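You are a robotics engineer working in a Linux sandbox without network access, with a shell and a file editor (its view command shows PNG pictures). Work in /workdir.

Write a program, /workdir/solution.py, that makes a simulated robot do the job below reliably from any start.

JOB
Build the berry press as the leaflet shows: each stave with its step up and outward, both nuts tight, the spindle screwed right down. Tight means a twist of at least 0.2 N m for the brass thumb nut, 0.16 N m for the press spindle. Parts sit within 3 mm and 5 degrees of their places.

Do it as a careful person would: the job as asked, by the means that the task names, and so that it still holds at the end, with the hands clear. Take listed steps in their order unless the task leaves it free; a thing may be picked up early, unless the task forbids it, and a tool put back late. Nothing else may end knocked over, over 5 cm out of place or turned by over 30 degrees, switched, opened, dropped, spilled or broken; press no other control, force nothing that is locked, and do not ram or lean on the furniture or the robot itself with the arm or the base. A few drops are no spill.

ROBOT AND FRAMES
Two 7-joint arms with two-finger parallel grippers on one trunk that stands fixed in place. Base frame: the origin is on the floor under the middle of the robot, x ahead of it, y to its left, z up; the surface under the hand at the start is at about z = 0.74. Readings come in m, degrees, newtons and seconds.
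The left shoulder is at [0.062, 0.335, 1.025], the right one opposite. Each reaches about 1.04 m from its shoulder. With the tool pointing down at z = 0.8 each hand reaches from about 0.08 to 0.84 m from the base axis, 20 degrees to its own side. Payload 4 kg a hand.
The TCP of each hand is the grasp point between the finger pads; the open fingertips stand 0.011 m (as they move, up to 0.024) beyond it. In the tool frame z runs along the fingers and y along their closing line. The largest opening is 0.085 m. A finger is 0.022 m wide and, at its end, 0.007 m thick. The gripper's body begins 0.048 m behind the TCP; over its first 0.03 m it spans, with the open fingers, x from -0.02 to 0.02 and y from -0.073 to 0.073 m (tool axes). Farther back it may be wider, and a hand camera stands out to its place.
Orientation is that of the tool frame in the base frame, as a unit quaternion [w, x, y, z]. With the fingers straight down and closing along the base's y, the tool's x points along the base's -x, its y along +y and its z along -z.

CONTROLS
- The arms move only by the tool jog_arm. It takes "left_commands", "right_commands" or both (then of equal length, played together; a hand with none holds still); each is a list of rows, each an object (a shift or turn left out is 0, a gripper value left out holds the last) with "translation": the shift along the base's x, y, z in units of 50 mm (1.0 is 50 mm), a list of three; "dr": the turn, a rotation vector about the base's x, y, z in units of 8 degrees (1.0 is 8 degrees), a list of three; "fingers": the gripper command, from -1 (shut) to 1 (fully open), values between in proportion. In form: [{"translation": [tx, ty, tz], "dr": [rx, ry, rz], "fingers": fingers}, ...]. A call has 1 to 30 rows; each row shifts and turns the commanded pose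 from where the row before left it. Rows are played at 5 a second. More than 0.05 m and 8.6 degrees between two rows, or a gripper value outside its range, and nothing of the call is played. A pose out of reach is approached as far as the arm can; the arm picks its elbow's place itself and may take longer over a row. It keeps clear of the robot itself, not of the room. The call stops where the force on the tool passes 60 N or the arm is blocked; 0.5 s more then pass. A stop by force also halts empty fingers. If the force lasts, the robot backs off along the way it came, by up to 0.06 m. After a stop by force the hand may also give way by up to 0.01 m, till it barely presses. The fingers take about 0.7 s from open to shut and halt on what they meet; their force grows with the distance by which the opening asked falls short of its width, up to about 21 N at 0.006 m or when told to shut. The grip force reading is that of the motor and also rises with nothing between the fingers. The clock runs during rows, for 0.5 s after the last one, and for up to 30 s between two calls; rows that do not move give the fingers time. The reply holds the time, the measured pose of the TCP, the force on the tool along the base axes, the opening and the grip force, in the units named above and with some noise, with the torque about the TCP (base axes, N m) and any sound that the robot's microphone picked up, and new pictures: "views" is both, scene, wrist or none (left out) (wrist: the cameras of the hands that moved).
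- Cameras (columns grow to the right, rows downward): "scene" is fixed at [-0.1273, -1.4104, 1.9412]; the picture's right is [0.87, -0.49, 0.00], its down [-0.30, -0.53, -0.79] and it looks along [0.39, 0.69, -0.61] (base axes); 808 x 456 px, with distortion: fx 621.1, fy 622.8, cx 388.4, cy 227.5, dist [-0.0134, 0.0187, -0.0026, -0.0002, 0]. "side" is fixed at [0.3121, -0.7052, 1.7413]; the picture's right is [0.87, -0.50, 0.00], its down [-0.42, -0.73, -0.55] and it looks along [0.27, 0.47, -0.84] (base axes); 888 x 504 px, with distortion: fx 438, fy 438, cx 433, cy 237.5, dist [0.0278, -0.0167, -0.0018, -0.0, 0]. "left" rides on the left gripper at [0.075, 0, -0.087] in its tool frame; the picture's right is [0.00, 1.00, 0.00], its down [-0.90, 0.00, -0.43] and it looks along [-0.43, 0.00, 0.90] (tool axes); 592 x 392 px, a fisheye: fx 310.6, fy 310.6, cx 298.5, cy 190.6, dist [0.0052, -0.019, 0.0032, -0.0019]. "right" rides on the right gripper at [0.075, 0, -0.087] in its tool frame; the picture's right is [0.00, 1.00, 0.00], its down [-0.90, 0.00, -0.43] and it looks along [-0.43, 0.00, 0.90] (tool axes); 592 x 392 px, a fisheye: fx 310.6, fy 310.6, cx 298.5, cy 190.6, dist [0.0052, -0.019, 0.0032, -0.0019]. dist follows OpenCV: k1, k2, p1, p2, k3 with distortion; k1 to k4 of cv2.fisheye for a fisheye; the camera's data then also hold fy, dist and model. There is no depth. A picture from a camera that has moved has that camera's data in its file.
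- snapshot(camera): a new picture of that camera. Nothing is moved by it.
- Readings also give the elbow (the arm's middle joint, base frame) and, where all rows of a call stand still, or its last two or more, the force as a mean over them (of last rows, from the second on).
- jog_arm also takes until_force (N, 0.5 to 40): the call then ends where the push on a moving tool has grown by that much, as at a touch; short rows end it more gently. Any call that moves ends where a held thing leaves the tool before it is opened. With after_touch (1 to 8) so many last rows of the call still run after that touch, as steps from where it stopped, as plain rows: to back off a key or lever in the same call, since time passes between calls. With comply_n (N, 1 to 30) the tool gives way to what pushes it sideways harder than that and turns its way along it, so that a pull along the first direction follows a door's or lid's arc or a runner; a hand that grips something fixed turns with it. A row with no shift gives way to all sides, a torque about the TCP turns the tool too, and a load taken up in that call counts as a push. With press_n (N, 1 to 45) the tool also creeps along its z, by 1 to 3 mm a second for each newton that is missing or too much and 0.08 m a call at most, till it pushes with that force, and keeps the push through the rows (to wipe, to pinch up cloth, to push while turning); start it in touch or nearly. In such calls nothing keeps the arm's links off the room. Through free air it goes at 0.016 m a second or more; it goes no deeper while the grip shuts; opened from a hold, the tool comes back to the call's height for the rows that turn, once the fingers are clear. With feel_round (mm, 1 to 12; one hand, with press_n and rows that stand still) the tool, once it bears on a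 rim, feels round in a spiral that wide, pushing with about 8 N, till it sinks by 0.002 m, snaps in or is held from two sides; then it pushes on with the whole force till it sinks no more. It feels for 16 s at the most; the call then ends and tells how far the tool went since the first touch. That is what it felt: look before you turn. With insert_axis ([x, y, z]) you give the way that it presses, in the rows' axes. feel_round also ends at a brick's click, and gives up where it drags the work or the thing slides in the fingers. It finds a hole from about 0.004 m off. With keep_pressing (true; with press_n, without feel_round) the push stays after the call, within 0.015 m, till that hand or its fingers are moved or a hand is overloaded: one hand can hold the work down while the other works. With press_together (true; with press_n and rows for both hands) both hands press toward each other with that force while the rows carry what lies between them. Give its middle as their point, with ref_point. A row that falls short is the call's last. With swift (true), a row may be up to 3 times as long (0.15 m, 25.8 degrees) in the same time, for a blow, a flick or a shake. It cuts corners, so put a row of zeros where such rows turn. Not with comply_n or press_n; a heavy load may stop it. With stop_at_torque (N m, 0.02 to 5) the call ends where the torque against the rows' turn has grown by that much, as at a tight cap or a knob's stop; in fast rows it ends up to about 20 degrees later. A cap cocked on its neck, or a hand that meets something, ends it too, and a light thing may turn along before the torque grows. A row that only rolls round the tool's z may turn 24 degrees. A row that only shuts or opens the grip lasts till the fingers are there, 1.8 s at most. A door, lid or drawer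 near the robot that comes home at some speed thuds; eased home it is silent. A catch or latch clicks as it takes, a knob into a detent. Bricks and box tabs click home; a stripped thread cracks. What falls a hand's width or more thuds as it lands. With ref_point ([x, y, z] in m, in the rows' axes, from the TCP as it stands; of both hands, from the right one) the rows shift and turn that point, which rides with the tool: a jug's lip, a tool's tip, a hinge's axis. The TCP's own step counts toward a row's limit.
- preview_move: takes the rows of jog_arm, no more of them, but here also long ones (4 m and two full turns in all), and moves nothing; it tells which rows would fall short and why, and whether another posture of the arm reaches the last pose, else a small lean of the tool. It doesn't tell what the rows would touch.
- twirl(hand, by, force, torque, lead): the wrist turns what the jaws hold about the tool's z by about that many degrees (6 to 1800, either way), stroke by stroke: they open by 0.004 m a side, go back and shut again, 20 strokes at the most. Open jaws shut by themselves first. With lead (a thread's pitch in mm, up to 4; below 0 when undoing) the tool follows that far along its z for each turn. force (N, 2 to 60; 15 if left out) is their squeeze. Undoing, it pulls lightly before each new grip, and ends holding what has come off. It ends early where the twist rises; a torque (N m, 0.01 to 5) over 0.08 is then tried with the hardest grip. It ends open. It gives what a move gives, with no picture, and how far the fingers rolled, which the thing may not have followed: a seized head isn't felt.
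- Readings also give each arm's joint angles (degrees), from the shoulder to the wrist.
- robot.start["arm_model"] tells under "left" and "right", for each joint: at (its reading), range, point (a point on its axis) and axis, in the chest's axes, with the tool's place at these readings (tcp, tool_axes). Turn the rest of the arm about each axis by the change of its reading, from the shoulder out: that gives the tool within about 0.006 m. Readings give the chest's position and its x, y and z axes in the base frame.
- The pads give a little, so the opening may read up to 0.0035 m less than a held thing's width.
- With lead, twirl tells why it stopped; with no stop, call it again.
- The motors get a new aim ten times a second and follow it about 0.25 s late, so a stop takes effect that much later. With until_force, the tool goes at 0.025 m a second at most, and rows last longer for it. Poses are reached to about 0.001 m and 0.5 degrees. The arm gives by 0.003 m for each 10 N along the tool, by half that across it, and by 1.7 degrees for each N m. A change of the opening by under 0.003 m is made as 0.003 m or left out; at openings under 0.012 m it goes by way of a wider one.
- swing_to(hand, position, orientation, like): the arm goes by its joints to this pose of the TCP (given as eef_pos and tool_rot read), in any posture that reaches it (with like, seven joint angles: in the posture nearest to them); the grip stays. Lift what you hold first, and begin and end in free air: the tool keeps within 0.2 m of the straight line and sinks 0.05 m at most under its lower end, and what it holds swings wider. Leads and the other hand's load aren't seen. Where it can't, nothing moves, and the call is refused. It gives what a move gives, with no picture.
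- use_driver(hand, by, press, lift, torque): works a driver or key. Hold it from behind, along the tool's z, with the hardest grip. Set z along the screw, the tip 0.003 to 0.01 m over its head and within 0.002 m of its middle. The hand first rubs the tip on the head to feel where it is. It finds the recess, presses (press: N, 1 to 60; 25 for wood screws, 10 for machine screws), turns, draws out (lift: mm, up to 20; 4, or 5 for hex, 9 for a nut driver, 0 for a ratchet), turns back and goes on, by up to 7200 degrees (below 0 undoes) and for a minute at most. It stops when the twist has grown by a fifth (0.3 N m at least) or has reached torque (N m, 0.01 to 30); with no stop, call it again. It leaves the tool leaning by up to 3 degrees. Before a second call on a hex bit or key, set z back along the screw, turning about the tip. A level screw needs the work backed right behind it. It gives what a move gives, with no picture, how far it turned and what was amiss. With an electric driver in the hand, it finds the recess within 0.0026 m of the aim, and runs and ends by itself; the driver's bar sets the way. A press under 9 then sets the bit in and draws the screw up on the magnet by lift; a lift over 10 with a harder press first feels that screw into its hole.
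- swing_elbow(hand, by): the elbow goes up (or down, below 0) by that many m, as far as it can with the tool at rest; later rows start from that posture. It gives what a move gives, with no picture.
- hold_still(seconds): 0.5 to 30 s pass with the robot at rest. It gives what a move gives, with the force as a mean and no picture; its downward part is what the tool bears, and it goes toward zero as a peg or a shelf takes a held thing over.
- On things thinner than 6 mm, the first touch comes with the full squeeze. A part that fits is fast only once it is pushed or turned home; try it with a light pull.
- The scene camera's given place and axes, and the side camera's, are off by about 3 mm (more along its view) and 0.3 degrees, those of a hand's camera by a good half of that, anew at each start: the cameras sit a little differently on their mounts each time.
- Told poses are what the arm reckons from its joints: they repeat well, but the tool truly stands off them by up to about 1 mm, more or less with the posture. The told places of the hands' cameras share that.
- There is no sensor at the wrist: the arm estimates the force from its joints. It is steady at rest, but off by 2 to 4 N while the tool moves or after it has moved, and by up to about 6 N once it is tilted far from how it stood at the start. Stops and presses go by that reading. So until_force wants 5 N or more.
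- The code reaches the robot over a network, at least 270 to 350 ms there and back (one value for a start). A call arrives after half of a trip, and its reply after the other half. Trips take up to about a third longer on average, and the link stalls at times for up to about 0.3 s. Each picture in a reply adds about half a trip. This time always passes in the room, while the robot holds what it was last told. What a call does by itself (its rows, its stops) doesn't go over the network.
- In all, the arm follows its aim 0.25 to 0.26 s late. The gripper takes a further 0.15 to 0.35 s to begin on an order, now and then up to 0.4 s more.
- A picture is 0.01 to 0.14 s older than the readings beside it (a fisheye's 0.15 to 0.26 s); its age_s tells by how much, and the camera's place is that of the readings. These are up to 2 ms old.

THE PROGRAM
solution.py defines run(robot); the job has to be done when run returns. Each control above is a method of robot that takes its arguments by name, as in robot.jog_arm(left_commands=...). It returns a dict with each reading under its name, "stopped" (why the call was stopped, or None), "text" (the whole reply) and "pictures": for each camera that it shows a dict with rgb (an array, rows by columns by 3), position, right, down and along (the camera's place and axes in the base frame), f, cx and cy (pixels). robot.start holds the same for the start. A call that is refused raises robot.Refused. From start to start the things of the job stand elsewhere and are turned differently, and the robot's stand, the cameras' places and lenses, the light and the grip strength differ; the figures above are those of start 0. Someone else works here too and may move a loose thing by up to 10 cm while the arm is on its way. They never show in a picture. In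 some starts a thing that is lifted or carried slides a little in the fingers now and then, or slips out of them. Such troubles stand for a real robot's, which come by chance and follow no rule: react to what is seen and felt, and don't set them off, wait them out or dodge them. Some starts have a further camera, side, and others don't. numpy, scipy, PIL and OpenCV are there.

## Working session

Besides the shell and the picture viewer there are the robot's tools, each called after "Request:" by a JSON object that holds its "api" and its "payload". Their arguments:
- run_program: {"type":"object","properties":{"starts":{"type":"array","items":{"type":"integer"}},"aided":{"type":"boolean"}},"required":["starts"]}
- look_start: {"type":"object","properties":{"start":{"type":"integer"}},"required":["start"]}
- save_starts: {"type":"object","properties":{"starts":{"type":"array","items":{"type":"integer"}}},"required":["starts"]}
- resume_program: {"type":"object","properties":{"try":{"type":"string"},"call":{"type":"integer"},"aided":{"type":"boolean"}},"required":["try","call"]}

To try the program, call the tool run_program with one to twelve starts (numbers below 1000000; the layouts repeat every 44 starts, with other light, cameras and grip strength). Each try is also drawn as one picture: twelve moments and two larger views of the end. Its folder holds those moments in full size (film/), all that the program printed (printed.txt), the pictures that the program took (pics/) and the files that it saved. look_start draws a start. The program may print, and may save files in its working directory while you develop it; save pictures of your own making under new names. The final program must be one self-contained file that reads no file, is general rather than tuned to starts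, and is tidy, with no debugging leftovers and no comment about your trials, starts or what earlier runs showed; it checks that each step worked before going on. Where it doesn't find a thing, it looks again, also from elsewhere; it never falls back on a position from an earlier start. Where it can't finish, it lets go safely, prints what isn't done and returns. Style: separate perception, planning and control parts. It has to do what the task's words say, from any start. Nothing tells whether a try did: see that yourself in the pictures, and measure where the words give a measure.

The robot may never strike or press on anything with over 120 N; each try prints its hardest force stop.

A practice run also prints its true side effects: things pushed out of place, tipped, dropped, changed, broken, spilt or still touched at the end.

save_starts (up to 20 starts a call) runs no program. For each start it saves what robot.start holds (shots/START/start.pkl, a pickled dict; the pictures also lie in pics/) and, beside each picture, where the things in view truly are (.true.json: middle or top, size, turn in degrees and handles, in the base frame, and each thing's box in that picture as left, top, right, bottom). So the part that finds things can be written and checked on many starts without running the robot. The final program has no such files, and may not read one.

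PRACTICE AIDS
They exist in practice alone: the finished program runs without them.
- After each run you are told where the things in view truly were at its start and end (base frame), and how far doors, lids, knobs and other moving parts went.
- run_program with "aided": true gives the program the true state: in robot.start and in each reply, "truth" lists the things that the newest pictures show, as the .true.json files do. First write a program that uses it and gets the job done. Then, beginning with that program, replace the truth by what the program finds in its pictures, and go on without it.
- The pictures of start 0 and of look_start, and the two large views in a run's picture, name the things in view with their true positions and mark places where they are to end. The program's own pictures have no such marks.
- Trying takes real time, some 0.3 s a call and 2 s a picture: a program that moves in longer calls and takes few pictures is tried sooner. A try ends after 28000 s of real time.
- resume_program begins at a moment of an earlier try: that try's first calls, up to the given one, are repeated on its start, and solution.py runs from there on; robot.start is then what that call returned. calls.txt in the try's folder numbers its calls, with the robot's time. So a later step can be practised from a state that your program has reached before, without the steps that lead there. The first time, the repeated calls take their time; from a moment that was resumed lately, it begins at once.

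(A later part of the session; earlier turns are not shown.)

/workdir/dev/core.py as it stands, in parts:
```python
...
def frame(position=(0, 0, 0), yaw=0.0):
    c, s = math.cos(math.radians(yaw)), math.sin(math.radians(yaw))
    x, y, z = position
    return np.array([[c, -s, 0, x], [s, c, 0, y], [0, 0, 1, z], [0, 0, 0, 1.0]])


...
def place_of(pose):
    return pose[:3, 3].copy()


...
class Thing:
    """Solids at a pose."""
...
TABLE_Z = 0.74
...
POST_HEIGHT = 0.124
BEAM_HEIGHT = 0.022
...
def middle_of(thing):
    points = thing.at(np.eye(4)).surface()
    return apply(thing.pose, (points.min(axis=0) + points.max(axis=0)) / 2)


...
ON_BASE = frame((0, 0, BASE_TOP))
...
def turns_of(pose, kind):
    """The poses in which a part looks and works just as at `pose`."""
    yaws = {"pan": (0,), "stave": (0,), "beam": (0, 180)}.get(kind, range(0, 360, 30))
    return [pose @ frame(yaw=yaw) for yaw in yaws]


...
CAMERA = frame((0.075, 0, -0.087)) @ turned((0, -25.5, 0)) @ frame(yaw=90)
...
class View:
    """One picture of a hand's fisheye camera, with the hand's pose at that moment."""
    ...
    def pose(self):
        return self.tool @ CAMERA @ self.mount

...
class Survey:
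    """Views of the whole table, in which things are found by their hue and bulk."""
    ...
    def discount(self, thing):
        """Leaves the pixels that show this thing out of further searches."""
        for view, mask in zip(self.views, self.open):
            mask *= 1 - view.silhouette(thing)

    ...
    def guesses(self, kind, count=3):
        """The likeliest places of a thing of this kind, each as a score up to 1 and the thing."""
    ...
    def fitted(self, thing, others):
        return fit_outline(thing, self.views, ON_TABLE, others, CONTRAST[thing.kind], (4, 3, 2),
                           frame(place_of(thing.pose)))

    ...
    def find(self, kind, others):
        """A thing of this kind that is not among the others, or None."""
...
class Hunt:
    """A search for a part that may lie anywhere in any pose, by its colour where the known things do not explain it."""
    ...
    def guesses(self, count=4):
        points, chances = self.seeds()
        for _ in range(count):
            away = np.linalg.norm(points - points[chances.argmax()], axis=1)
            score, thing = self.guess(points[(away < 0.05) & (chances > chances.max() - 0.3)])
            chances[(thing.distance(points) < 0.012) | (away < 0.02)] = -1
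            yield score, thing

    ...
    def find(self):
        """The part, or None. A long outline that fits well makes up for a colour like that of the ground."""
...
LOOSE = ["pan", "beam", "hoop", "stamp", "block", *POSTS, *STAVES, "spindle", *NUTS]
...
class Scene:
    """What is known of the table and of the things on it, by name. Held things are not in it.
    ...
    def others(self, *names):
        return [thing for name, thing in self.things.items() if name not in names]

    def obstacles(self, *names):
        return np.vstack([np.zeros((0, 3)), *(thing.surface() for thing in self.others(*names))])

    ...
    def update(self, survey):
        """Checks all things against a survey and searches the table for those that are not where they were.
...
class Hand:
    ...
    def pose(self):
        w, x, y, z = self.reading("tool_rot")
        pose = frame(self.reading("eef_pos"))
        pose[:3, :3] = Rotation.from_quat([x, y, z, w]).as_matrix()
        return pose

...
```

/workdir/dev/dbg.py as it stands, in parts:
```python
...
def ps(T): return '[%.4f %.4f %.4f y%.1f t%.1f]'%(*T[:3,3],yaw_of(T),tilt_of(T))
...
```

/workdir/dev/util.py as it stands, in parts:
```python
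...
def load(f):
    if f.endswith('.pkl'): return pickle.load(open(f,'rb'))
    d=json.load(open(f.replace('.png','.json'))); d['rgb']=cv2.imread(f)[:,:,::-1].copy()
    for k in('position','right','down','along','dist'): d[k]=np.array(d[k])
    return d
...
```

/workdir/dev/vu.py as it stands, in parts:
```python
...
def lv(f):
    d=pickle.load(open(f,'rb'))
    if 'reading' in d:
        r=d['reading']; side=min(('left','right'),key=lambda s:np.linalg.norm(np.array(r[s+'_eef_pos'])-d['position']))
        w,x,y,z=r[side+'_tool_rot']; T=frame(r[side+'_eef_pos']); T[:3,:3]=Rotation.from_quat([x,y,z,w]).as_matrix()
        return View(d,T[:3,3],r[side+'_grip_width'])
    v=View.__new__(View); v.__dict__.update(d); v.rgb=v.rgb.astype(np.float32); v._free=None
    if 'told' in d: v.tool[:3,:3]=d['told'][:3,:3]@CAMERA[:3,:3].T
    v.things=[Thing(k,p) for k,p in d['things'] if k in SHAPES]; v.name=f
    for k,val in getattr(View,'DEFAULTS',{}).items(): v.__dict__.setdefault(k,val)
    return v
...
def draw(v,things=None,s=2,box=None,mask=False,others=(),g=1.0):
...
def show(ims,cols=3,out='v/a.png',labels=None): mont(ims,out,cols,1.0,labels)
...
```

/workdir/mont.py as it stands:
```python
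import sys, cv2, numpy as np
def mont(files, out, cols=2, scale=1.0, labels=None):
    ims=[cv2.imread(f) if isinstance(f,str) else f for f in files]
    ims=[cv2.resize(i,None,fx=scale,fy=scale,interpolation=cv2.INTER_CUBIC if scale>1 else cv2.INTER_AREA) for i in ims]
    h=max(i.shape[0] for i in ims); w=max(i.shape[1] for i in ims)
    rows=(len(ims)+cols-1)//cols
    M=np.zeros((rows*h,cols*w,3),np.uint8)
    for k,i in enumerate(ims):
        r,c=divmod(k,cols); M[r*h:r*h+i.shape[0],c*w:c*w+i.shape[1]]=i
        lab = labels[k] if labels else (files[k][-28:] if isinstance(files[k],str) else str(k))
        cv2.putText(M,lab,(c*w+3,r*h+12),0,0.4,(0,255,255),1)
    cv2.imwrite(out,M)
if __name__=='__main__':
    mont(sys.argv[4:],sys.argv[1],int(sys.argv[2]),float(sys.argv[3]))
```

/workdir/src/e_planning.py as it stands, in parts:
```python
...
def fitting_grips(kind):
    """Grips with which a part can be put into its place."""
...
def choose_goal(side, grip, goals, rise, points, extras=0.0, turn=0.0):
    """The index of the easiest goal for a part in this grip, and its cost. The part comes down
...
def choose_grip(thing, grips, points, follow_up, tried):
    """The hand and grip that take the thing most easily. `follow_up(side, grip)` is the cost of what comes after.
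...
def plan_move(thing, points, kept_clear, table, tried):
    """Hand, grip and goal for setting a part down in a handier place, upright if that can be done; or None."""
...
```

```bash
cd /workdir; cat src/f_control.py; cat build.py; cat dev/dbg.py
```

```text
# =====================================================================================
# Control
# =====================================================================================

ROW_SHIFT, ROW_TURN, MAX_ROWS = 0.05, 8.0, 30
BRISK, STEADY, SLOW, CREEP = 0.04, 0.02, 0.006, 0.002


def quaternion(pose):
    x, y, z, w = Rotation.from_matrix(pose[:3, :3]).as_quat()
    return [float(w), float(x), float(y), float(z)]


def rows_along(start, poses):
    """Rows through the poses and the pose where they end. The robot reads three decimals,
    so each row makes up for the rounding of the one before."""
    rows, now = [], start
    for pose in poses:
        shift = np.round((pose[:3, 3] - now[:3, 3]) / ROW_SHIFT, 3)
        turn = np.round(rotation_between(now, pose) / ROW_TURN, 3)
        rows.append({"translation": shift.tolist(), "dr": turn.tolist()})
        now = frame(now[:3, 3] + shift * ROW_SHIFT) @ turned(turn * ROW_TURN) @ frame(-now[:3, 3]) @ now
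    return rows, now


def finger_row(opening):
    return {"fingers": float(np.clip(2 * opening / MAX_OPENING - 1, -1, 1))}


class Link:
    """The robot and its latest readings."""

    def __init__(self, robot):
        self.robot, self.readings = robot, robot.start

    def call(self, control, **arguments):
        try:
            reply = getattr(self.robot, control)(**arguments)
        except self.robot.Refused as refusal:
            raise Trouble(f"{control} was refused: {refusal}") from None
        if "left_eef_pos" in reply:
            self.readings = reply
        return reply


class Hand:
    """One arm with its gripper and camera.

    `aim` is the pose that it was last told; `load` is the thing that it holds, in the tool frame.
    """

    def __init__(self, link, side):
        self.link, self.side = link, side
        self.aim = self.pose
        self.mount = np.eye(4)
        self.load, self.load_name, self.grip = None, None, None

    def reading(self, name):
        return self.link.readings[f"{self.side}_{name}"]

    @property
    def pose(self):
        w, x, y, z = self.reading("tool_rot")
        pose = frame(self.reading("eef_pos"))
        pose[:3, :3] = Rotation.from_quat([x, y, z, w]).as_matrix()
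        return pose

    @property
    def opening(self):
        return self.reading("grip_width")

    @property
    def body(self):
        """The gripper with its load, in the tool frame."""
        return joined(gripper(np.eye(4), self.opening), *([self.load] if self.load else []))

    @property
    def carried(self):
        """The load where it is in the room."""
        return self.load.at(self.pose @ self.load.pose)

    def pose_for(self, goal):
        """The tool's pose that brings the load to this goal."""
        return goal @ inverse(self.load.pose)

    def spans(self, width):
        """Whether the shut fingers have something of this width between them."""
        return max(0.0012, width - 0.004) < self.opening < width + 0.003

    @property
    def empty(self):
        """Whether the shut fingers have met each other."""
        return self.opening < 0.0012

    @property
    def twisted(self):
        """Whether the shoulder has flipped over, as it can when the upper arm passes through the vertical."""
        return self.reading("joint angles")[1] < min(0.0, easy_joints(self.side, self.pose)[1]) - 20

    def play(self, rows, **options):
        return self.link.call("jog_arm", **{f"{self.side}_commands": rows}, **options)

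    def follow(self, poses, **options):
        """Goes through the poses, one row each. Gives the reason if the arm stopped early."""
        for first in range(0, len(poses), MAX_ROWS):
            rows, end = rows_along(self.aim, poses[first:first + MAX_ROWS])
            reply = self.play(rows, **options)
            self.aim = self.pose if reply["stopped"] or "press_n" in options else end
            if reply["stopped"]:
                return reply["stopped"]
        return None

    def go(self, *targets, pace=BRISK, **options):
        """Moves in straight lines from target to target."""
        poses, start = [], self.aim
        for target in targets:
            poses += line_between(self.side, start, target, pace)
            start = target
        return self.follow(poses, **options)

    def move(self, *targets, pace=BRISK):
        """Moves through free air, and makes sure that the hand arrives."""
        for _ in range(2):
            start = self.aim
            stopped = self.go(*targets, pace=pace)
            if stopped:
                raise Trouble(f"the {self.side} hand {stopped}")
            miss = place_of(self.pose) - place_of(self.aim)
            if np.linalg.norm(miss) < 0.0035 and np.linalg.norm(rotation_between(self.pose, self.aim)) < 2:
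                self.aim = shifted(self.aim, miss * 0.5 * (gap(start, self.aim) > 0.1))
                return
            self.aim, targets = self.pose, targets[-1:]
        raise Trouble(f"the {self.side} hand falls short of its aim")

    def settle(self, target, point=(0, 0, 0), tolerance=0.0004, span=0.0):
        """Trims the aim till a point in the tool frame, and all within a level `span` of it,
        is at the place that it has at `target`."""
        for _ in range(4):
            here = apply(self.pose, point)
            miss, turn = here - apply(target, point), rotation_between(target, self.pose)[2] * (span > 0)
            if np.linalg.norm(miss * (1, 1, 0.4)) + span * abs(math.radians(turn)) < tolerance:
                return
            self.go(frame(here - miss * (0.9, 0.9, 0.6), -0.9 * turn) @ frame(-here) @ self.aim)

    def touch(self, way, force=6.0, pace=CREEP):
        """Shifts the hand by `way` or till it meets something. True if it did.
        The felt force can jump as the arm sets off, so a stop right there is tried once more."""
        start, origin, along = self.aim, self.pose, unit(np.asarray(way, float))
        for _ in range(2):
            stopped = self.go(shifted(start, way), pace=pace, until_force=force)
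            if stopped and "row's line" in stopped:
                self.aim = shifted(start, along * (along @ (place_of(self.pose) - place_of(start))))
            if not stopped or gap(origin, self.pose) > 0.001:
                break
        return bool(stopped)

    def swing(self, target):
        """Takes the arm to the target in a posture with the elbow up and the wrist unwound."""
        self.link.call("swing_to", hand=self.side, position=place_of(target).tolist(),
                       orientation=quaternion(target), like=easy_joints(self.side, target))
        self.aim = target

    def roll(self, by, pace, pitch=0.0, **options):
        """Rolls the tool clockwise, following a thread of this pitch. Gives the reason if it stopped early."""
        angles = np.linspace(0, by, math.ceil(abs(by) / pace) + 1)[1:]
        return self.follow([self.aim @ frame((0, 0, pitch * angle / 360), angle) for angle in angles], **options)

    def twirl(self, by, pitch, torque):
        """Screws a nut on, stroke by stroke, and unwinds the open hand. True if the twist has risen to the torque."""
        reply = self.link.call("twirl", hand=self.side, by=float(by), lead=1000 * pitch, torque=torque)
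        self.aim = self.pose
        self.roll(self.reading("joint angles")[6] * (-1 if self.side == "left" else 1), 20)
        return "torque" in (reply["stopped"] or "")

    def twist(self):
        """The torque about the vertical that the tool feels at rest."""
        return self.rest(4)[f"{self.side}_ft_torque"][2]

    def rest(self, rows=2, **options):
        return self.play([{}] * rows, **options)

    def set_opening(self, opening):
        self.play([finger_row(opening)])

    def look(self):
        reply = self.rest(views="wrist")
        return View(reply["pictures"][self.side], place_of(self.pose), self.opening, self.mount)
import sys, glob
parts=sorted(glob.glob('/workdir/src/[a-z]_*.py'))
text=''.join(open(p).read() for p in parts)
open('/workdir/dev/core.py','w').write(text)
for extra in sys.argv[1:]: text+='\n\n'+open(extra).read()
open('/workdir/solution.py','w').write(text)
import pickle
np.set_printoptions(suppress=True,linewidth=200)
def ps(T): return '[%.4f %.4f %.4f y%.1f t%.1f]'%(*T[:3,3],yaw_of(T),tilt_of(T))
def dps(A,B):
    D=inverse(A)@B; return str(np.round(D[:3,3]*1000,1))+str(np.round(rotation_between(np.eye(4),D),1))
def st(h,tag=''):
    print(tag,h.side[0],np.round(place_of(h.pose),4),'e',np.round((h.pose-h.aim)[:3,3]*1000,1),'F',h.force,'T',h.reading('ft_torque'),'w',h.opening,h.reading('gripper_force'),'t',h.link.readings['clock'])
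_n=[0]
def keep(v,tag,things=()):
    _n[0]+=1
    pickle.dump({'rgb':v.rgb.astype(np.uint8),'focal':v.focal,'centre':v.centre,'dist':v.dist,'tool':v.tool,'opening':v.opening,'mount':v.mount,'things':[(t.kind,t.pose) for t in things]},open('v%03d_%s.pkl'%(_n[0],tag),'wb'))
    return v
def truth(link,name):
    return [t for t in link.readings.get('truth',[]) if name in t['name']]
```

```bash
cd /workdir; python3 build.py; cat >> dev/vu.py <<'E'
def pv(run,s,n,side):
    f=f'/workdir/runs/{run:03d}_start{s}/pics/{n:03d}_{side}'
    d=json.load(open(f+'.json')); d['rgb']=cv2.imread(f+'.png')[:,:,::-1]
    v=View(d,(0,0,0),0.085); v.tool[:3,3]=np.array(d['position'])-v.tool[:3,:3]@CAMERA[:3,3]; return v
def pvs(run,s,a,b):
    out=[]
    for f in sorted(glob.glob(f'/workdir/runs/{run:03d}_start{s}/pics/*.png'),key=lambda f:int(os.path.basename(f).split('_')[0])):
        n,side=os.path.basename(f)[:-4].split('_')
        if a<=int(n)<=b and side in('left','right'): out.append(pv(run,s,int(n),side))
    return out
E
cat > /tmp/e1.py <<'E'
from vu import *
import time
vs=pvs(77,37,1,40); print(len(vs))
S=Scene(); sv_=Survey(vs); S.update(sv_)
for n,t in S.things.items():
    if 'stave' not in n: print(n,ps(t.pose))
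print([n for n in LOOSE if n not in S.things])
pickle.dump({n:(t.kind,t.pose) for n,t in S.things.items()},open('/tmp/s37.pkl','wb'))
print(sorted((int(os.path.basename(f).split('_')[0]),os.path.basename(f).split('_')[1][0]) for f in glob.glob('runs/077_start37/pics/*.png'))[-150:])
p=place_of(S['block'].pose)+(0,0,.03)
show([draw(v,[S[k] for k in('block','spindle') if k in S.things],4,(p,45,40)) for v in vs[5:]],3)
E
cd dev; PYTHONPATH=$PYTHONPATH:. python3 /tmp/e1.py
```

```text
10
base [0.5674 0.0304 0.7400 y172.7 t0.0]
leaflet [0.7504 0.0041 0.7400 y13.4 t0.0]
rack [0.6065 -0.2668 0.7400 y166.2 t0.0]
pan [0.5823 0.2945 0.7400 y178.5 t0.0]
beam [0.4191 0.1071 0.7400 y94.1 t0.0]
hoop [0.7869 0.3519 0.7400 y0.0 t0.0]
stamp [0.4186 0.4180 0.7400 y1.8 t0.0]
block [0.4408 -0.3560 0.7400 y21.4 t0.0]
post 1 [0.5370 0.4271 0.7400 y2.3 t0.0]
post 2 [0.3190 0.1403 0.7400 y0.0 t0.0]
spindle [0.8837 0.2522 0.7460 y-78.6 t86.7]
nut 1 [0.4078 -0.1550 0.7400 y0.0 t0.0]
nut 2 [0.3572 -0.1894 0.7400 y0.0 t0.0]
[]
[(629, 'l'), (632, 'l'), (640, 'l'), (643, 'l'), (650, 'l'), (653, 'l'), (655, 'l'), (658, 'l'), (660, 'l'), (663, 'l'), (672, 'l'), (674, 'l'), (679, 'l'), (681, 'l'), (687, 'l'), (689, 'l'), (693, 'r'), (695, 'r'), (698, 'r'), (707, 'r'), (709, 'r'), (717, 'r'), (720, 'r'), (729, 'r'), (733, 'r'), (742, 'r'), (749, 'r'), (753, 'r'), (761, 'r'), (763, 'r'), (766, 'r'), (775, 'r'), (777, 'r'), (785, 'r'), (788, 'r'), (793, 'r'), (797, 'r'), (806, 'r'), (810, 'r'), (818, 'r'), (829, 'l'), (832, 'l'), (834, 'l'), (836, 'l'), (838, 'l'), (843, 'r'), (845, 'r'), (847, 'r'), (849, 'r'), (851, 'r'), (858, 'l'), (860, 'l'), (862, 'l'), (864, 'l'), (866, 'l'), (871, 'r'), (874, 'r'), (876, 'r'), (878, 'r'), (880, 'r'), (887, 'l'), (889, 'l'), (891, 'l'), (893, 'l'), (895, 'l'), (899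, 'r'), (901, 'r'), (903, 'r'), (905, 'r'), (907, 'r'), (913, 'l'), (915, 'l'), (918, 'l'), (920, 'l'), (922, 'l'), (927, 'r'), (929, 'r'), (931, 'r'), (933, 'r'), (935, 'r'), (942, 'l'), (944, 'l'), (946, 'l'), (948, 'l'), (950, 'l'), (955, 'r'), (957, 'r'), (959, 'r'), (961, 'r'), (964, 'r'), (971, 'l'), (973, 'l'), (975, 'l'), (977, 'l'), (979, 'l'), (983, 'r'), (985, 'r'), (987, 'r'), (989, 'r'), (991, 'r'), (997, 'l'), (999, 'l'), (1001, 'l'), (1003, 'l'), (1005, 'l'), (1011, 'r'), (1013, 'r'), (1015, 'r'), (1017, 'r'), (1019, 'r'), (1026, 'l'), (1028, 'l'), (1030, 'l'), (1032, 'l'), (1034, 'l'), (1039, 'r'), (1041, 'r'), (1043, 'r'), (1045, 'r'), (1047, 'r'), (1055, 'l'), (1057, 'l'), (1059, 'l'), (1061, 'l'), (1063, 'l'), (1067, 'r'), (1069, 'r'), (1071, 'r'), (1073, 'r'), (1075, 'r'), (1081, 'l'), (1083, 'l'), (1085, 'l'), (1087, 'l'), (1089, 'l'), (1094, 'r'), (1096, 'r'), (1098, 'r'), (1100, 'r'), (1102, 'r'), (1110, 'l'), (1112, 'l'), (1114, 'l'), (1116, 'l'), (1118, 'l'), (1123, 'r'), (1125, 'r'), (1127, 'r'), (1129, 'r'), (1131, 'r')]
```

View /workdir/v/a.png

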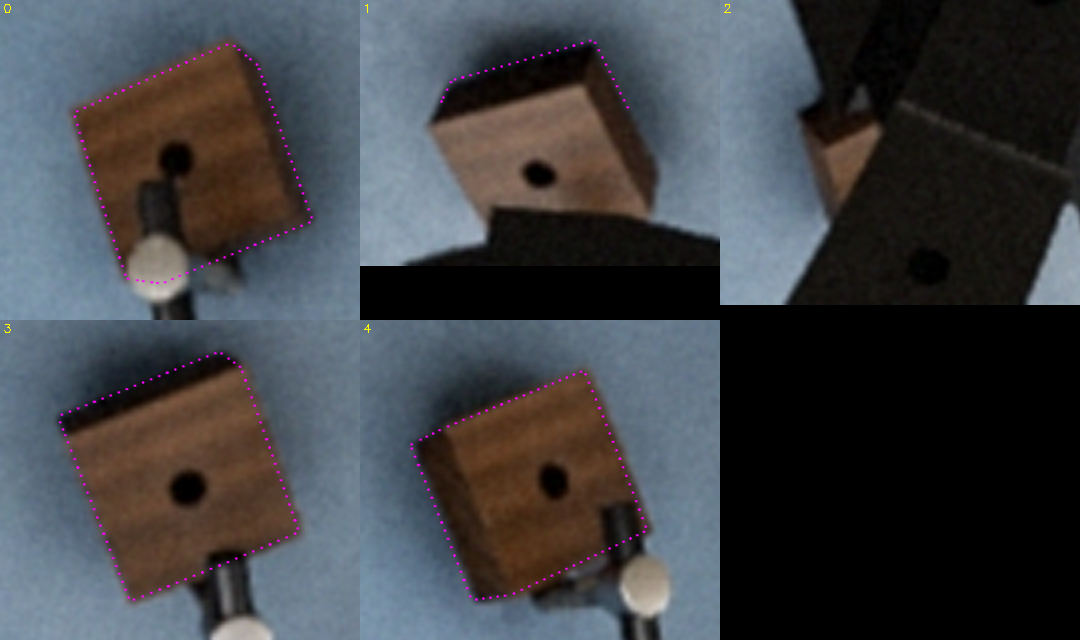

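```bash
cd /workdir; cat > /tmp/e1.py <<'E'
from vu import *
import time
vs=pvs(77,37,1,40)
S=Scene(); S.things={n:Thing(k,p) for n,(k,p) in pickle.load(open('/tmp/s37.pkl','rb')).items()}
sv_=Survey(vs); S.table=sv_.table
for t in S.others('spindle'): sv_.discount(t)
for sc,g in sv_.guesses('spindle'):
    f=sv_.fitted(g,S.others('spindle')); print('%.2f'%sc,ps(f.pose),'%.2f'%f.support,f.count)
p=middle_of(S['spindle'])
ims=[draw(v,[S['spindle']],3,(p,55,45)) for v in vs[:4]]
t0=time.time(); H=Hunt(vs,'spindle',S.others('spindle'),S.table)
for sc,g in H.guesses(): print('%.2f'%sc,ps(g.pose),np.round(middle_of(g),3))
r=Hunt(vs,'spindle',S.others('spindle'),S.table).find(); print(r and ps(r.pose),time.time()-t0)
if r: ims+=[draw(v,[r],3,(middle_of(r),55,45),others=S.others('spindle')) for v in (vs[5],vs[8],vs[9],vs[6])]
show(ims,4)
E
cd dev; PYTHONPATH=$PYTHONPATH:. python3 /tmp/e1.py
```

```text
0.47 [0.8837 0.2522 0.7460 y-78.6 t86.7] 0.56 66
0.33 [0.8731 0.2777 0.7460 y-72.1 t86.7] 0.19 81
0.33 [0.9544 0.2485 0.7460 y-161.5 t86.7] 0.33 92
0.42 [0.4023 -0.3738 0.7472 y94.7 t6.0] [ 0.401 -0.369  0.786]
-0.18 [0.5542 -0.0705 0.8533 y14.5 t1.0] [ 0.554 -0.071  0.893]
0.04 [0.7012 0.2107 0.7541 y140.3 t27.4] [0.719 0.209 0.789]
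0.27 [0.4668 -0.3580 0.8263 y96.5 t104.0] [ 0.429 -0.362  0.817]
[0.4011 -0.3676 0.7445 y99.9 t0.6] 9.73547649383545
```

View /workdir/v/a.png

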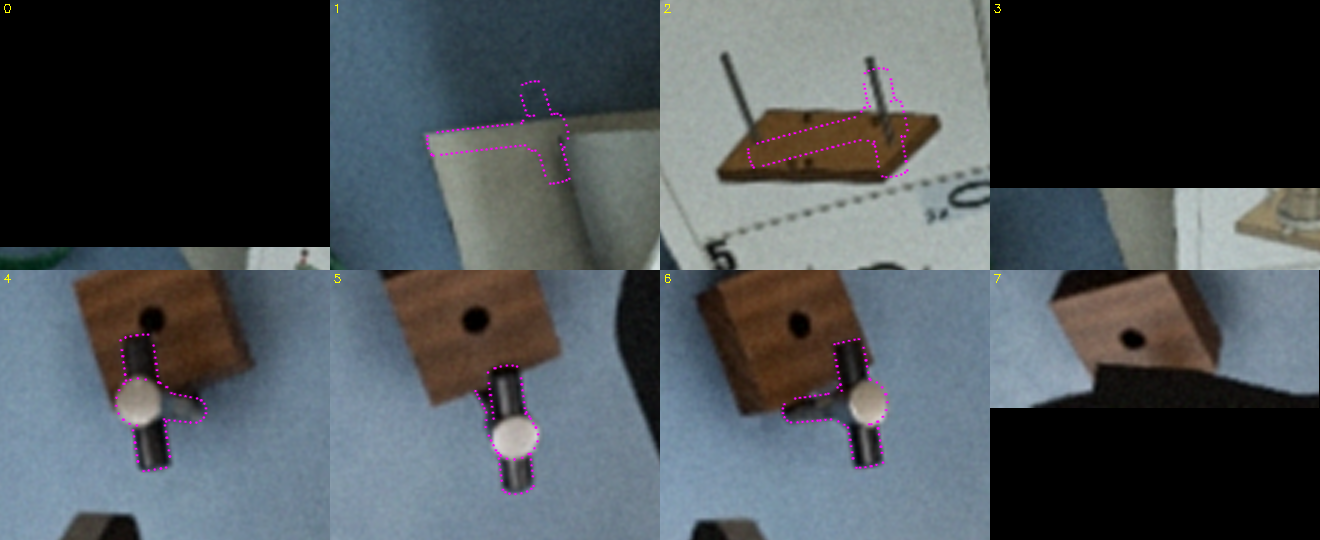

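```bash
cd /workdir; nproc; cat > /tmp/e1.py <<'E'
from vu import *
from multiprocessing import Pool
cv2.setNumThreads(1)
def one(d):
    run,s=int(d[5:8]),d.split('start')[1]
    try:
        fs=sorted(glob.glob(d+'/v*.pkl'),key=lambda f:int(os.path.basename(f)[1:].split('_')[0]))
        vs=[lv(f) for f in fs[:10]] if fs else pvs(run,s,1,41)[:10]
        out={}
        def find(self,kind,others):
            ms=[]
            for sc,g in self.guesses(kind):
                f=self.fitted(g,others); ms.append((round(sc+f.support,2) if sc>.25 and f.count>=12 else 0,round(sc,2)))
            out.setdefault(kind,[]).append(sorted(ms)[::-1][:2])
            return _f(self,kind,others)
        Survey.find=find
        S=Scene(); S.update(Survey(vs))
        return d,out
    except Exception as e: return d,repr(e)
_f=Survey.find
ds=sorted(sum((glob.glob(f'runs/{r:03d}_*') for r in (71,73,76,77)),[]))
with Pool(4) as p: R=p.map(one,ds)
pickle.dump(R,open('/tmp/merits.pkl','wb'))
for d,o in R:
    print(d[5:], o if isinstance(o,str) else o['spindle'][0])
for k in ('pan','beam','hoop','stamp','block','post','nut','base','rack','leaflet'):
    print(k,np.sort([m[0][0] for d,o in R if not isinstance(o,str) for m in o[k]])[:6],'second',np.sort([o[k][-1][1][0] for d,o in R if not isinstance(o,str)])[-4:])
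E
cd dev; time OMP_NUM_THREADS=1 OPENBLAS_NUM_THREADS=1 PYTHONPATH=$PYTHONPATH:. timeout 570 python3 /tmp/e1.py | sed 's/np.float64//g; s/np.float32//g'
```

```text
2
real	9m30.037s
user	0m0.294s
sys	0m0.080s
```

```bash
cd /workdir; pkill -f /tmp/e1.py; python3 - <<'E'
s=open('/tmp/e1.py').read()
s=s[:s.index('ds=sorted')].replace('from multiprocessing import Pool\n','')
s+='''
import time
ds=sorted(sum((glob.glob(f'runs/{int(r):03d}_*') for r in sys.argv[1:]),[]))
for d in ds:
    t0=time.time(); d,o=one(d)
    print(d[5:],'%.0fs'%(time.time()-t0), o if isinstance(o,str) else ' '.join('%s %s'%(k[:4],'/'.join('%.2f'%m[0][0] for m in v)+'(%.2f)'%v[-1][1][0]) for k,v in o.items()),flush=True)
'''
open('/tmp/e2.py','w').write(s)
E
cd dev; export OMP_NUM_THREADS=1 OPENBLAS_NUM_THREADS=1 PYTHONPATH=$PYTHONPATH:.; (nohup python3 /tmp/e2.py 77 71 > /tmp/m1.txt 2>&1 &); (nohup python3 /tmp/e2.py 76 73 > /tmp/m2.txt 2>&1 &); sleep 100; cat /tmp/m1.txt /tmp/m2.txt
```

```text
071_start100 34s base 1.52(1.07) leaf 1.73(1.51) rack 1.53(1.17) pan 1.56(0.93) beam 1.79(1.50) hoop 1.68(0.00) stam 1.50(0.90) bloc 1.65(0.76) post 1.74/1.69(0.43) spin 1.45(1.01) nut 1.65/1.59(0.00)
071_start101 33s base 1.50(1.06) leaf 1.66(1.51) rack 1.42(1.09) pan 1.53(0.90) beam 1.66(1.38) hoop 1.65(0.00) stam 1.50(0.94) bloc 1.41(0.72) post 1.70/1.68(0.45) spin 1.66(0.99) nut 1.53/1.39(0.00)
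071_start102 32s base 1.37(0.97) leaf 1.57(1.35) rack 1.41(1.04) pan 1.48(0.99) beam 1.55(1.25) hoop 1.57(0.00) stam 1.40(0.86) bloc 1.66(0.76) post 1.64/1.55(0.48) spin 1.54(1.24) nut 1.48/1.29(0.00)
073_start115 34s base 1.50(0.98) leaf 1.57(1.30) rack 1.44(1.07) pan 1.53(1.14) beam 1.53(1.26) hoop 1.65(0.00) stam 1.44(0.86) bloc 1.38(0.72) post 1.57/1.51(0.41) spin 1.46(0.93) nut 1.34/1.17(0.00)
073_start116 33s base 1.53(1.06) leaf 1.74(1.42) rack 1.52(1.10) pan 1.61(0.97) beam 1.65(1.34) hoop 1.59(0.00) stam 1.62(0.96) bloc 1.66(0.76) post 1.77/1.74(0.48) spin 1.65(0.94) nut 1.45/1.41(0.00)
073_start117 32s base 1.52(1.03) leaf 1.61(1.27) rack 1.44(1.13) pan 1.43(0.97) beam 1.61(1.35) hoop 1.52(0.00) stam 1.50(0.89) bloc 1.42(0.71) post 1.65/1.64(0.43) spin 1.45(1.10) nut 1.44/1.33(0.00)
```

```bash
cd /workdir; cat > /tmp/e3.py <<'E'
from vu import *
import time
S=Scene(); S.things={n:Thing(k,p) for n,(k,p) in pickle.load(open('/tmp/s37.pkl','rb')).items() if n in('rack','block','leaflet','base')}
S.table=np.array([(0.3,-0.8),(0.3,0.7),(1.0,0.7),(1.0,-0.8)],np.float32)
S['base'].pose=frame((0.49,0.02,TABLE_Z),172)
S.things['beam']=Thing('beam',S['base'].pose@ON_BASE@frame((0,0,POST_HEIGHT),90))
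def trial(pose):
    S.things['spindle']=Thing('spindle',pose)
    pts=S.obstacles('spindle'); goals=[S['beam'].pose@p for p in turns_of(frame((0,0,BEAM_HEIGHT)),'spindle')]
    t0=time.time()
    side,grip=choose_grip(S['spindle'],fitting_grips('spindle'),pts,lambda s,g:choose_goal(s,g,goals,0.03,pts,turn=-24)[1],[])
    print('fit',side,grip and (ps(pose@grip.pose),grip.give))
    r=plan_move(S['spindle'],pts,np.zeros((0,3)),S.table,[])
    print('move',r and (r[0],ps(pose@r[1].pose),r[1].width,ps(r[2]),ps(r[2]@r[1].pose)),'%.0fs'%(time.time()-t0))
trial(frame((0.4011,-0.3676,TABLE_Z),99.9))
trial(frame((0.4011,-0.3676,TABLE_Z+0.0045),99.9))
trial(frame((0.4011,-0.3676,TABLE_Z),20))
trial(frame((0.4408,-0.356,TABLE_Z+0.005),99.9))
trial(frame((0.4408,-0.356,TABLE_Z+0.005),20))
E
cd dev; PYTHONPATH=$PYTHONPATH:. python3 /tmp/e3.py
```

```text
fit None None
move ('right', '[0.4037 -0.3824 0.8182 y-80.1 t120.0]', 0.055, '[0.5150 -0.5200 0.7460 y90.0 t86.7]', '[0.5150 -0.4428 0.7655 y-90.0 t153.3]') 2s
fit right ('[0.4048 -0.3888 0.8021 y-80.1 t135.0]', np.float64(0.0005000000000000004))
move ('right', '[0.4037 -0.3824 0.8227 y-80.1 t120.0]', 0.055, '[0.5150 -0.5200 0.7460 y90.0 t86.7]', '[0.5150 -0.4428 0.7655 y-90.0 t153.3]') 2s
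fit None None
move None 1s
fit right ('[0.4445 -0.3772 0.8026 y-80.1 t135.0]', np.float64(0.0005000000000000004))
move ('right', '[0.4434 -0.3708 0.8232 y-80.1 t120.0]', 0.055, '[0.5286 -0.5440 0.7460 y-150.0 t86.7]', '[0.4618 -0.5826 0.7655 y30.0 t153.3]') 2s
fit None None
move None 1s
```

```bash
sleep 560; cat /tmp/m1.txt /tmp/m2.txt | sed 's/base.*pan /pan /' | cut -c1-190
```

```text
071_start100 34s pan 1.56(0.93) beam 1.79(1.50) hoop 1.68(0.00) stam 1.50(0.90) bloc 1.65(0.76) post 1.74/1.69(0.43) spin 1.45(1.01) nut 1.65/1.59(0.00)
071_start101 33s pan 1.53(0.90) beam 1.66(1.38) hoop 1.65(0.00) stam 1.50(0.94) bloc 1.41(0.72) post 1.70/1.68(0.45) spin 1.66(0.99) nut 1.53/1.39(0.00)
071_start102 32s pan 1.48(0.99) beam 1.55(1.25) hoop 1.57(0.00) stam 1.40(0.86) bloc 1.66(0.76) post 1.64/1.55(0.48) spin 1.54(1.24) nut 1.48/1.29(0.00)
071_start89 35s pan 1.51(0.86) beam 1.58(1.36) hoop 1.36(0.00) stam 1.42(0.94) bloc 1.68(0.76) post 1.49/1.30(0.56) spin 1.69(1.13) nut 1.41/1.40(0.00)
071_start90 31s pan 1.57(0.88) beam 1.59(1.28) hoop 1.51(0.00) stam 1.52(0.92) bloc 1.48(0.86) post 1.72/1.65(0.49) spin 1.66(1.00) nut 1.35/1.30(0.00)
071_start93 30s pan 1.40(0.90) beam 1.74(1.43) hoop 1.50(0.00) stam 1.43(0.88) bloc 1.70(0.69) post 1.59/1.37(0.45) spin 1.47(0.94) nut 1.60/1.52(0.00)
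071_start94 30s pan 1.54(0.98) beam 1.76(1.43) hoop 1.58(0.00) stam 1.60(0.99) bloc 1.63(0.77) post 1.75/1.74(0.42) spin 1.58(0.96) nut 1.66/1.51(0.00)
071_start95 29s pan 1.50(0.90) beam 1.50(1.26) hoop 1.40(0.00) stam 1.49(0.91) bloc 1.58(0.71) post 1.63/1.55(0.44) spin 1.46(0.97) nut 1.42/1.28(0.00)
071_start96 30s pan 1.42(0.93) beam 1.45(1.18) hoop 1.40(0.00) stam 1.42(0.94) bloc 1.51(0.70) post 1.49/1.48(0.60) spin 1.63(0.92) nut 1.50/1.43(0.00)
071_start97 30s pan 1.54(0.87) beam 1.66(1.43) hoop 1.47(0.00) stam 1.40(0.96) bloc 1.56(0.70) post 1.67/1.33(0.88) spin 1.62(0.93) nut 1.42/1.42(0.00)
071_start98 30s pan 1.55(0.96) beam 1.79(1.54) hoop 1.57(0.00) stam 1.45(0.86) bloc 1.46(0.66) post 1.68/1.59(0.41) spin 1.31(0.83) nut 1.51/1.48(0.00)
071_start99 30s pan 1.50(0.89) beam 1.64(1.31) hoop 1.75(0.00) stam 1.62(0.89) bloc 1.67(0.81) post 1.79/1.75(0.57) spin 1.63(0.89) nut 1.62/1.48(0.00)
077_start32 31s pan 1.39(0.90) beam 1.48(1.18) hoop 1.48(0.00) stam 1.47(0.91) bloc 1.33(0.62) post 1.61/1.45(0.42) spin 1.23(0.81) nut 1.34/1.14(0.00)
077_start33 31s pan 1.33(1.02) beam 1.76(1.42) hoop 1.74(0.00) stam 1.42(0.90) bloc 1.64(0.80) post 1.54/1.51(0.42) spin 1.64(1.03) nut 1.44/1.40(0.00)
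077_start34 34s pan 1.24(0.89) beam 1.48(1.21) hoop 1.36(0.00) stam 1.31(0.95) bloc 1.54(0.75) post 1.77/1.50(0.48) spin 1.52(1.01) nut 1.27/1.23(0.00)
077_start35 32s pan 1.47(0.89) beam 1.69(1.38) hoop 1.38(0.00) stam 1.59(0.94) bloc 1.49(0.78) post 1.69/1.47(0.58) spin 1.34(0.97) nut 1.41/1.11(0.00)
077_start36 32s pan 1.46(1.01) beam 1.65(1.30) hoop 1.49(0.00) stam 1.37(0.89) bloc 1.31(0.57) post 1.67/1.57(0.49) spin 1.44(0.91) nut 1.46/1.30(0.00)
077_start37 32s pan 1.52(1.02) beam 1.61(1.31) hoop 1.67(0.00) stam 1.50(0.92) bloc 1.47(0.66) post 1.73/1.47(0.46) spin 1.03(0.65) nut 1.33/1.10(0.00)
077_start38 29s pan 1.46(0.88) beam 1.66(1.39) hoop 1.47(0.00) stam 1.49(0.95) bloc 1.49(0.73) post 1.69/1.53(0.58) spin 1.20(0.74) nut 1.54/1.35(0.00)
077_start39 30s pan 1.48(0.97) beam 1.66(1.40) hoop 1.49(0.00) stam 1.52(0.90) bloc 1.64(0.75) post 1.60/1.55(0.62) spin 1.37(0.90) nut 1.54/1.28(0.00)
077_start40 28s pan 1.44(1.06) beam 1.58(1.37) hoop 1.66(0.00) stam 1.42(0.88) bloc 1.47(0.67) post 1.71/1.46(0.64) spin 1.48(1.03) nut 1.46/1.39(0.00)
077_start41 30s pan 1.20(0.85) beam 1.63(1.32) hoop 1.58(0.00) stam 1.44(0.87) bloc 1.65(0.82) post 1.58/1.55(0.40) spin 1.53(1.16) nut 1.43/1.42(0.00)
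073_start115 34s pan 1.53(1.14) beam 1.53(1.26) hoop 1.65(0.00) stam 1.44(0.86) bloc 1.38(0.72) post 1.57/1.51(0.41) spin 1.46(0.93) nut 1.34/1.17(0.00)
073_start116 33s pan 1.61(0.97) beam 1.65(1.34) hoop 1.59(0.00) stam 1.62(0.96) bloc 1.66(0.76) post 1.77/1.74(0.48) spin 1.65(0.94) nut 1.45/1.41(0.00)
073_start117 32s pan 1.43(0.97) beam 1.61(1.35) hoop 1.52(0.00) stam 1.50(0.89) bloc 1.42(0.71) post 1.65/1.64(0.43) spin 1.45(1.10) nut 1.44/1.33(0.00)
073_start118 35s pan 1.35(0.94) beam 1.33(1.23) hoop 1.38(0.00) stam 1.42(0.80) bloc 1.56(0.76) post 1.52/1.46(0.37) spin 1.27(1.13) nut 1.21/1.21(0.00)
073_start119 31s pan 1.31(0.96) beam 1.31(1.03) hoop 1.51(0.00) stam 1.18(0.87) bloc 1.55(0.65) post 1.32/1.26(0.43) spin 1.55(1.08) nut 1.34/1.19(0.00)
073_start132 31s pan 1.48(1.06) beam 1.53(1.27) hoop 1.65(0.00) stam 1.35(0.84) bloc 1.27(0.68) post 1.55/1.48(0.61) spin 1.23(0.91) nut 1.33/1.15(0.00)
073_start133 30s pan 1.49(0.97) beam 1.67(1.36) hoop 1.63(0.00) stam 1.41(0.87) bloc 1.55(0.61) post 1.66/1.34(0.40) spin 1.54(0.93) nut 1.32/1.22(0.00)
073_start134 30s pan 1.63(0.94) beam 1.62(1.37) hoop 1.54(0.00) stam 1.17(0.85) bloc 1.56(0.83) post 1.73/1.71(0.42) spin 1.57(1.42) nut 1.39/1.31(0.00)
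073_start135 30s pan 1.45(0.99) beam 1.42(1.19) hoop 1.39(0.00) stam 1.35(0.89) bloc 1.40(0.72) post 1.44/1.31(0.40) spin 1.42(0.96) nut 1.25/1.16(0.00)
073_start136 30s pan 1.53(0.90) beam 1.60(1.37) hoop 1.69(0.00) stam 1.59(0.96) bloc 1.45(0.63) post 1.70/1.68(0.53) spin 1.52(0.95) nut 1.61/1.56(0.00)
073_start137 30s pan 1.41(0.95) beam 1.45(1.14) hoop 1.63(0.00) stam 1.41(0.92) bloc 1.43(0.71) post 1.66/1.54(0.64) spin 1.43(1.05) nut 1.45/1.43(0.00)
073_start138 30s pan 1.50(0.93) beam 1.56(1.34) hoop 1.52(0.00) stam 1.33(0.87) bloc 1.46(0.70) post 1.57/1.55(0.39) spin 1.50(0.95) nut 1.20/1.20(0.00)
076_start151 33s pan 1.57(0.95) beam 1.78(1.49) hoop 1.70(0.00) stam 1.41(0.94) bloc 1.64(0.79) post 1.78/1.55(0.44) spin 1.35(1.01) nut 1.64/1.56(0.00)
076_start152 32s pan 1.63(0.91) beam 1.72(1.44) hoop 1.56(0.00) stam 1.54(0.95) bloc 1.59(0.78) post 1.61/1.53(0.46) spin 1.62(1.07) nut 1.46/1.39(0.00)
076_start153 34s pan 1.37(0.94) beam 1.69(1.42) hoop 1.69(0.00) stam 1.50(0.98) bloc 1.48(0.73) post 1.64/1.64(0.79) spin 1.56(1.00) nut 1.58/1.53(0.00)
076_start154 32s pan 1.50(1.02) beam 1.68(1.33) hoop 1.52(0.00) stam 1.42(0.94) bloc 1.70(0.77) post 1.68/1.62(0.45) spin 1.73(0.97) nut 1.60/1.50(0.00)
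076_start155 32s pan 1.47(0.91) beam 1.45(1.19) hoop 1.31(0.00) stam 1.35(0.82) bloc 1.38(0.65) post 1.48/1.27(0.48) spin 1.50(0.89) nut 1.03/0.94(0.00)
076_start156 32s pan 1.44(1.03) beam 1.50(1.27) hoop 1.66(0.00) stam 1.38(0.94) bloc 1.51(0.81) post 1.62/1.46(0.61) spin 1.55(0.96) nut 1.32/1.21(0.00)
076_start157 29s pan 1.50(1.04) beam 1.64(1.39) hoop 1.58(0.00) stam 1.46(0.84) bloc 1.57(0.69) post 1.55/1.48(0.50) spin 1.17(0.96) nut 1.49/1.49(0.00)
076_start158 29s pan 1.58(0.96) beam 1.52(1.28) hoop 1.41(0.00) stam 1.45(0.87) bloc 1.58(0.69) post 1.68/1.66(0.44) spin 1.45(0.97) nut 1.42/1.40(0.00)
076_start159 28s pan 1.52(0.92) beam 1.52(1.22) hoop 1.42(0.00) stam 1.38(0.92) bloc 1.58(0.74) post 1.54/1.16(0.47) spin 1.75(0.90) nut 1.47/1.22(0.00)
076_start160 29s pan 1.39(0.99) beam 1.47(1.16) hoop 1.38(0.00) stam 1.35(0.90) bloc 1.49(0.70) post 1.73/1.47(0.50) spin 1.49(0.93) nut 1.26/1.25(0.00)
```

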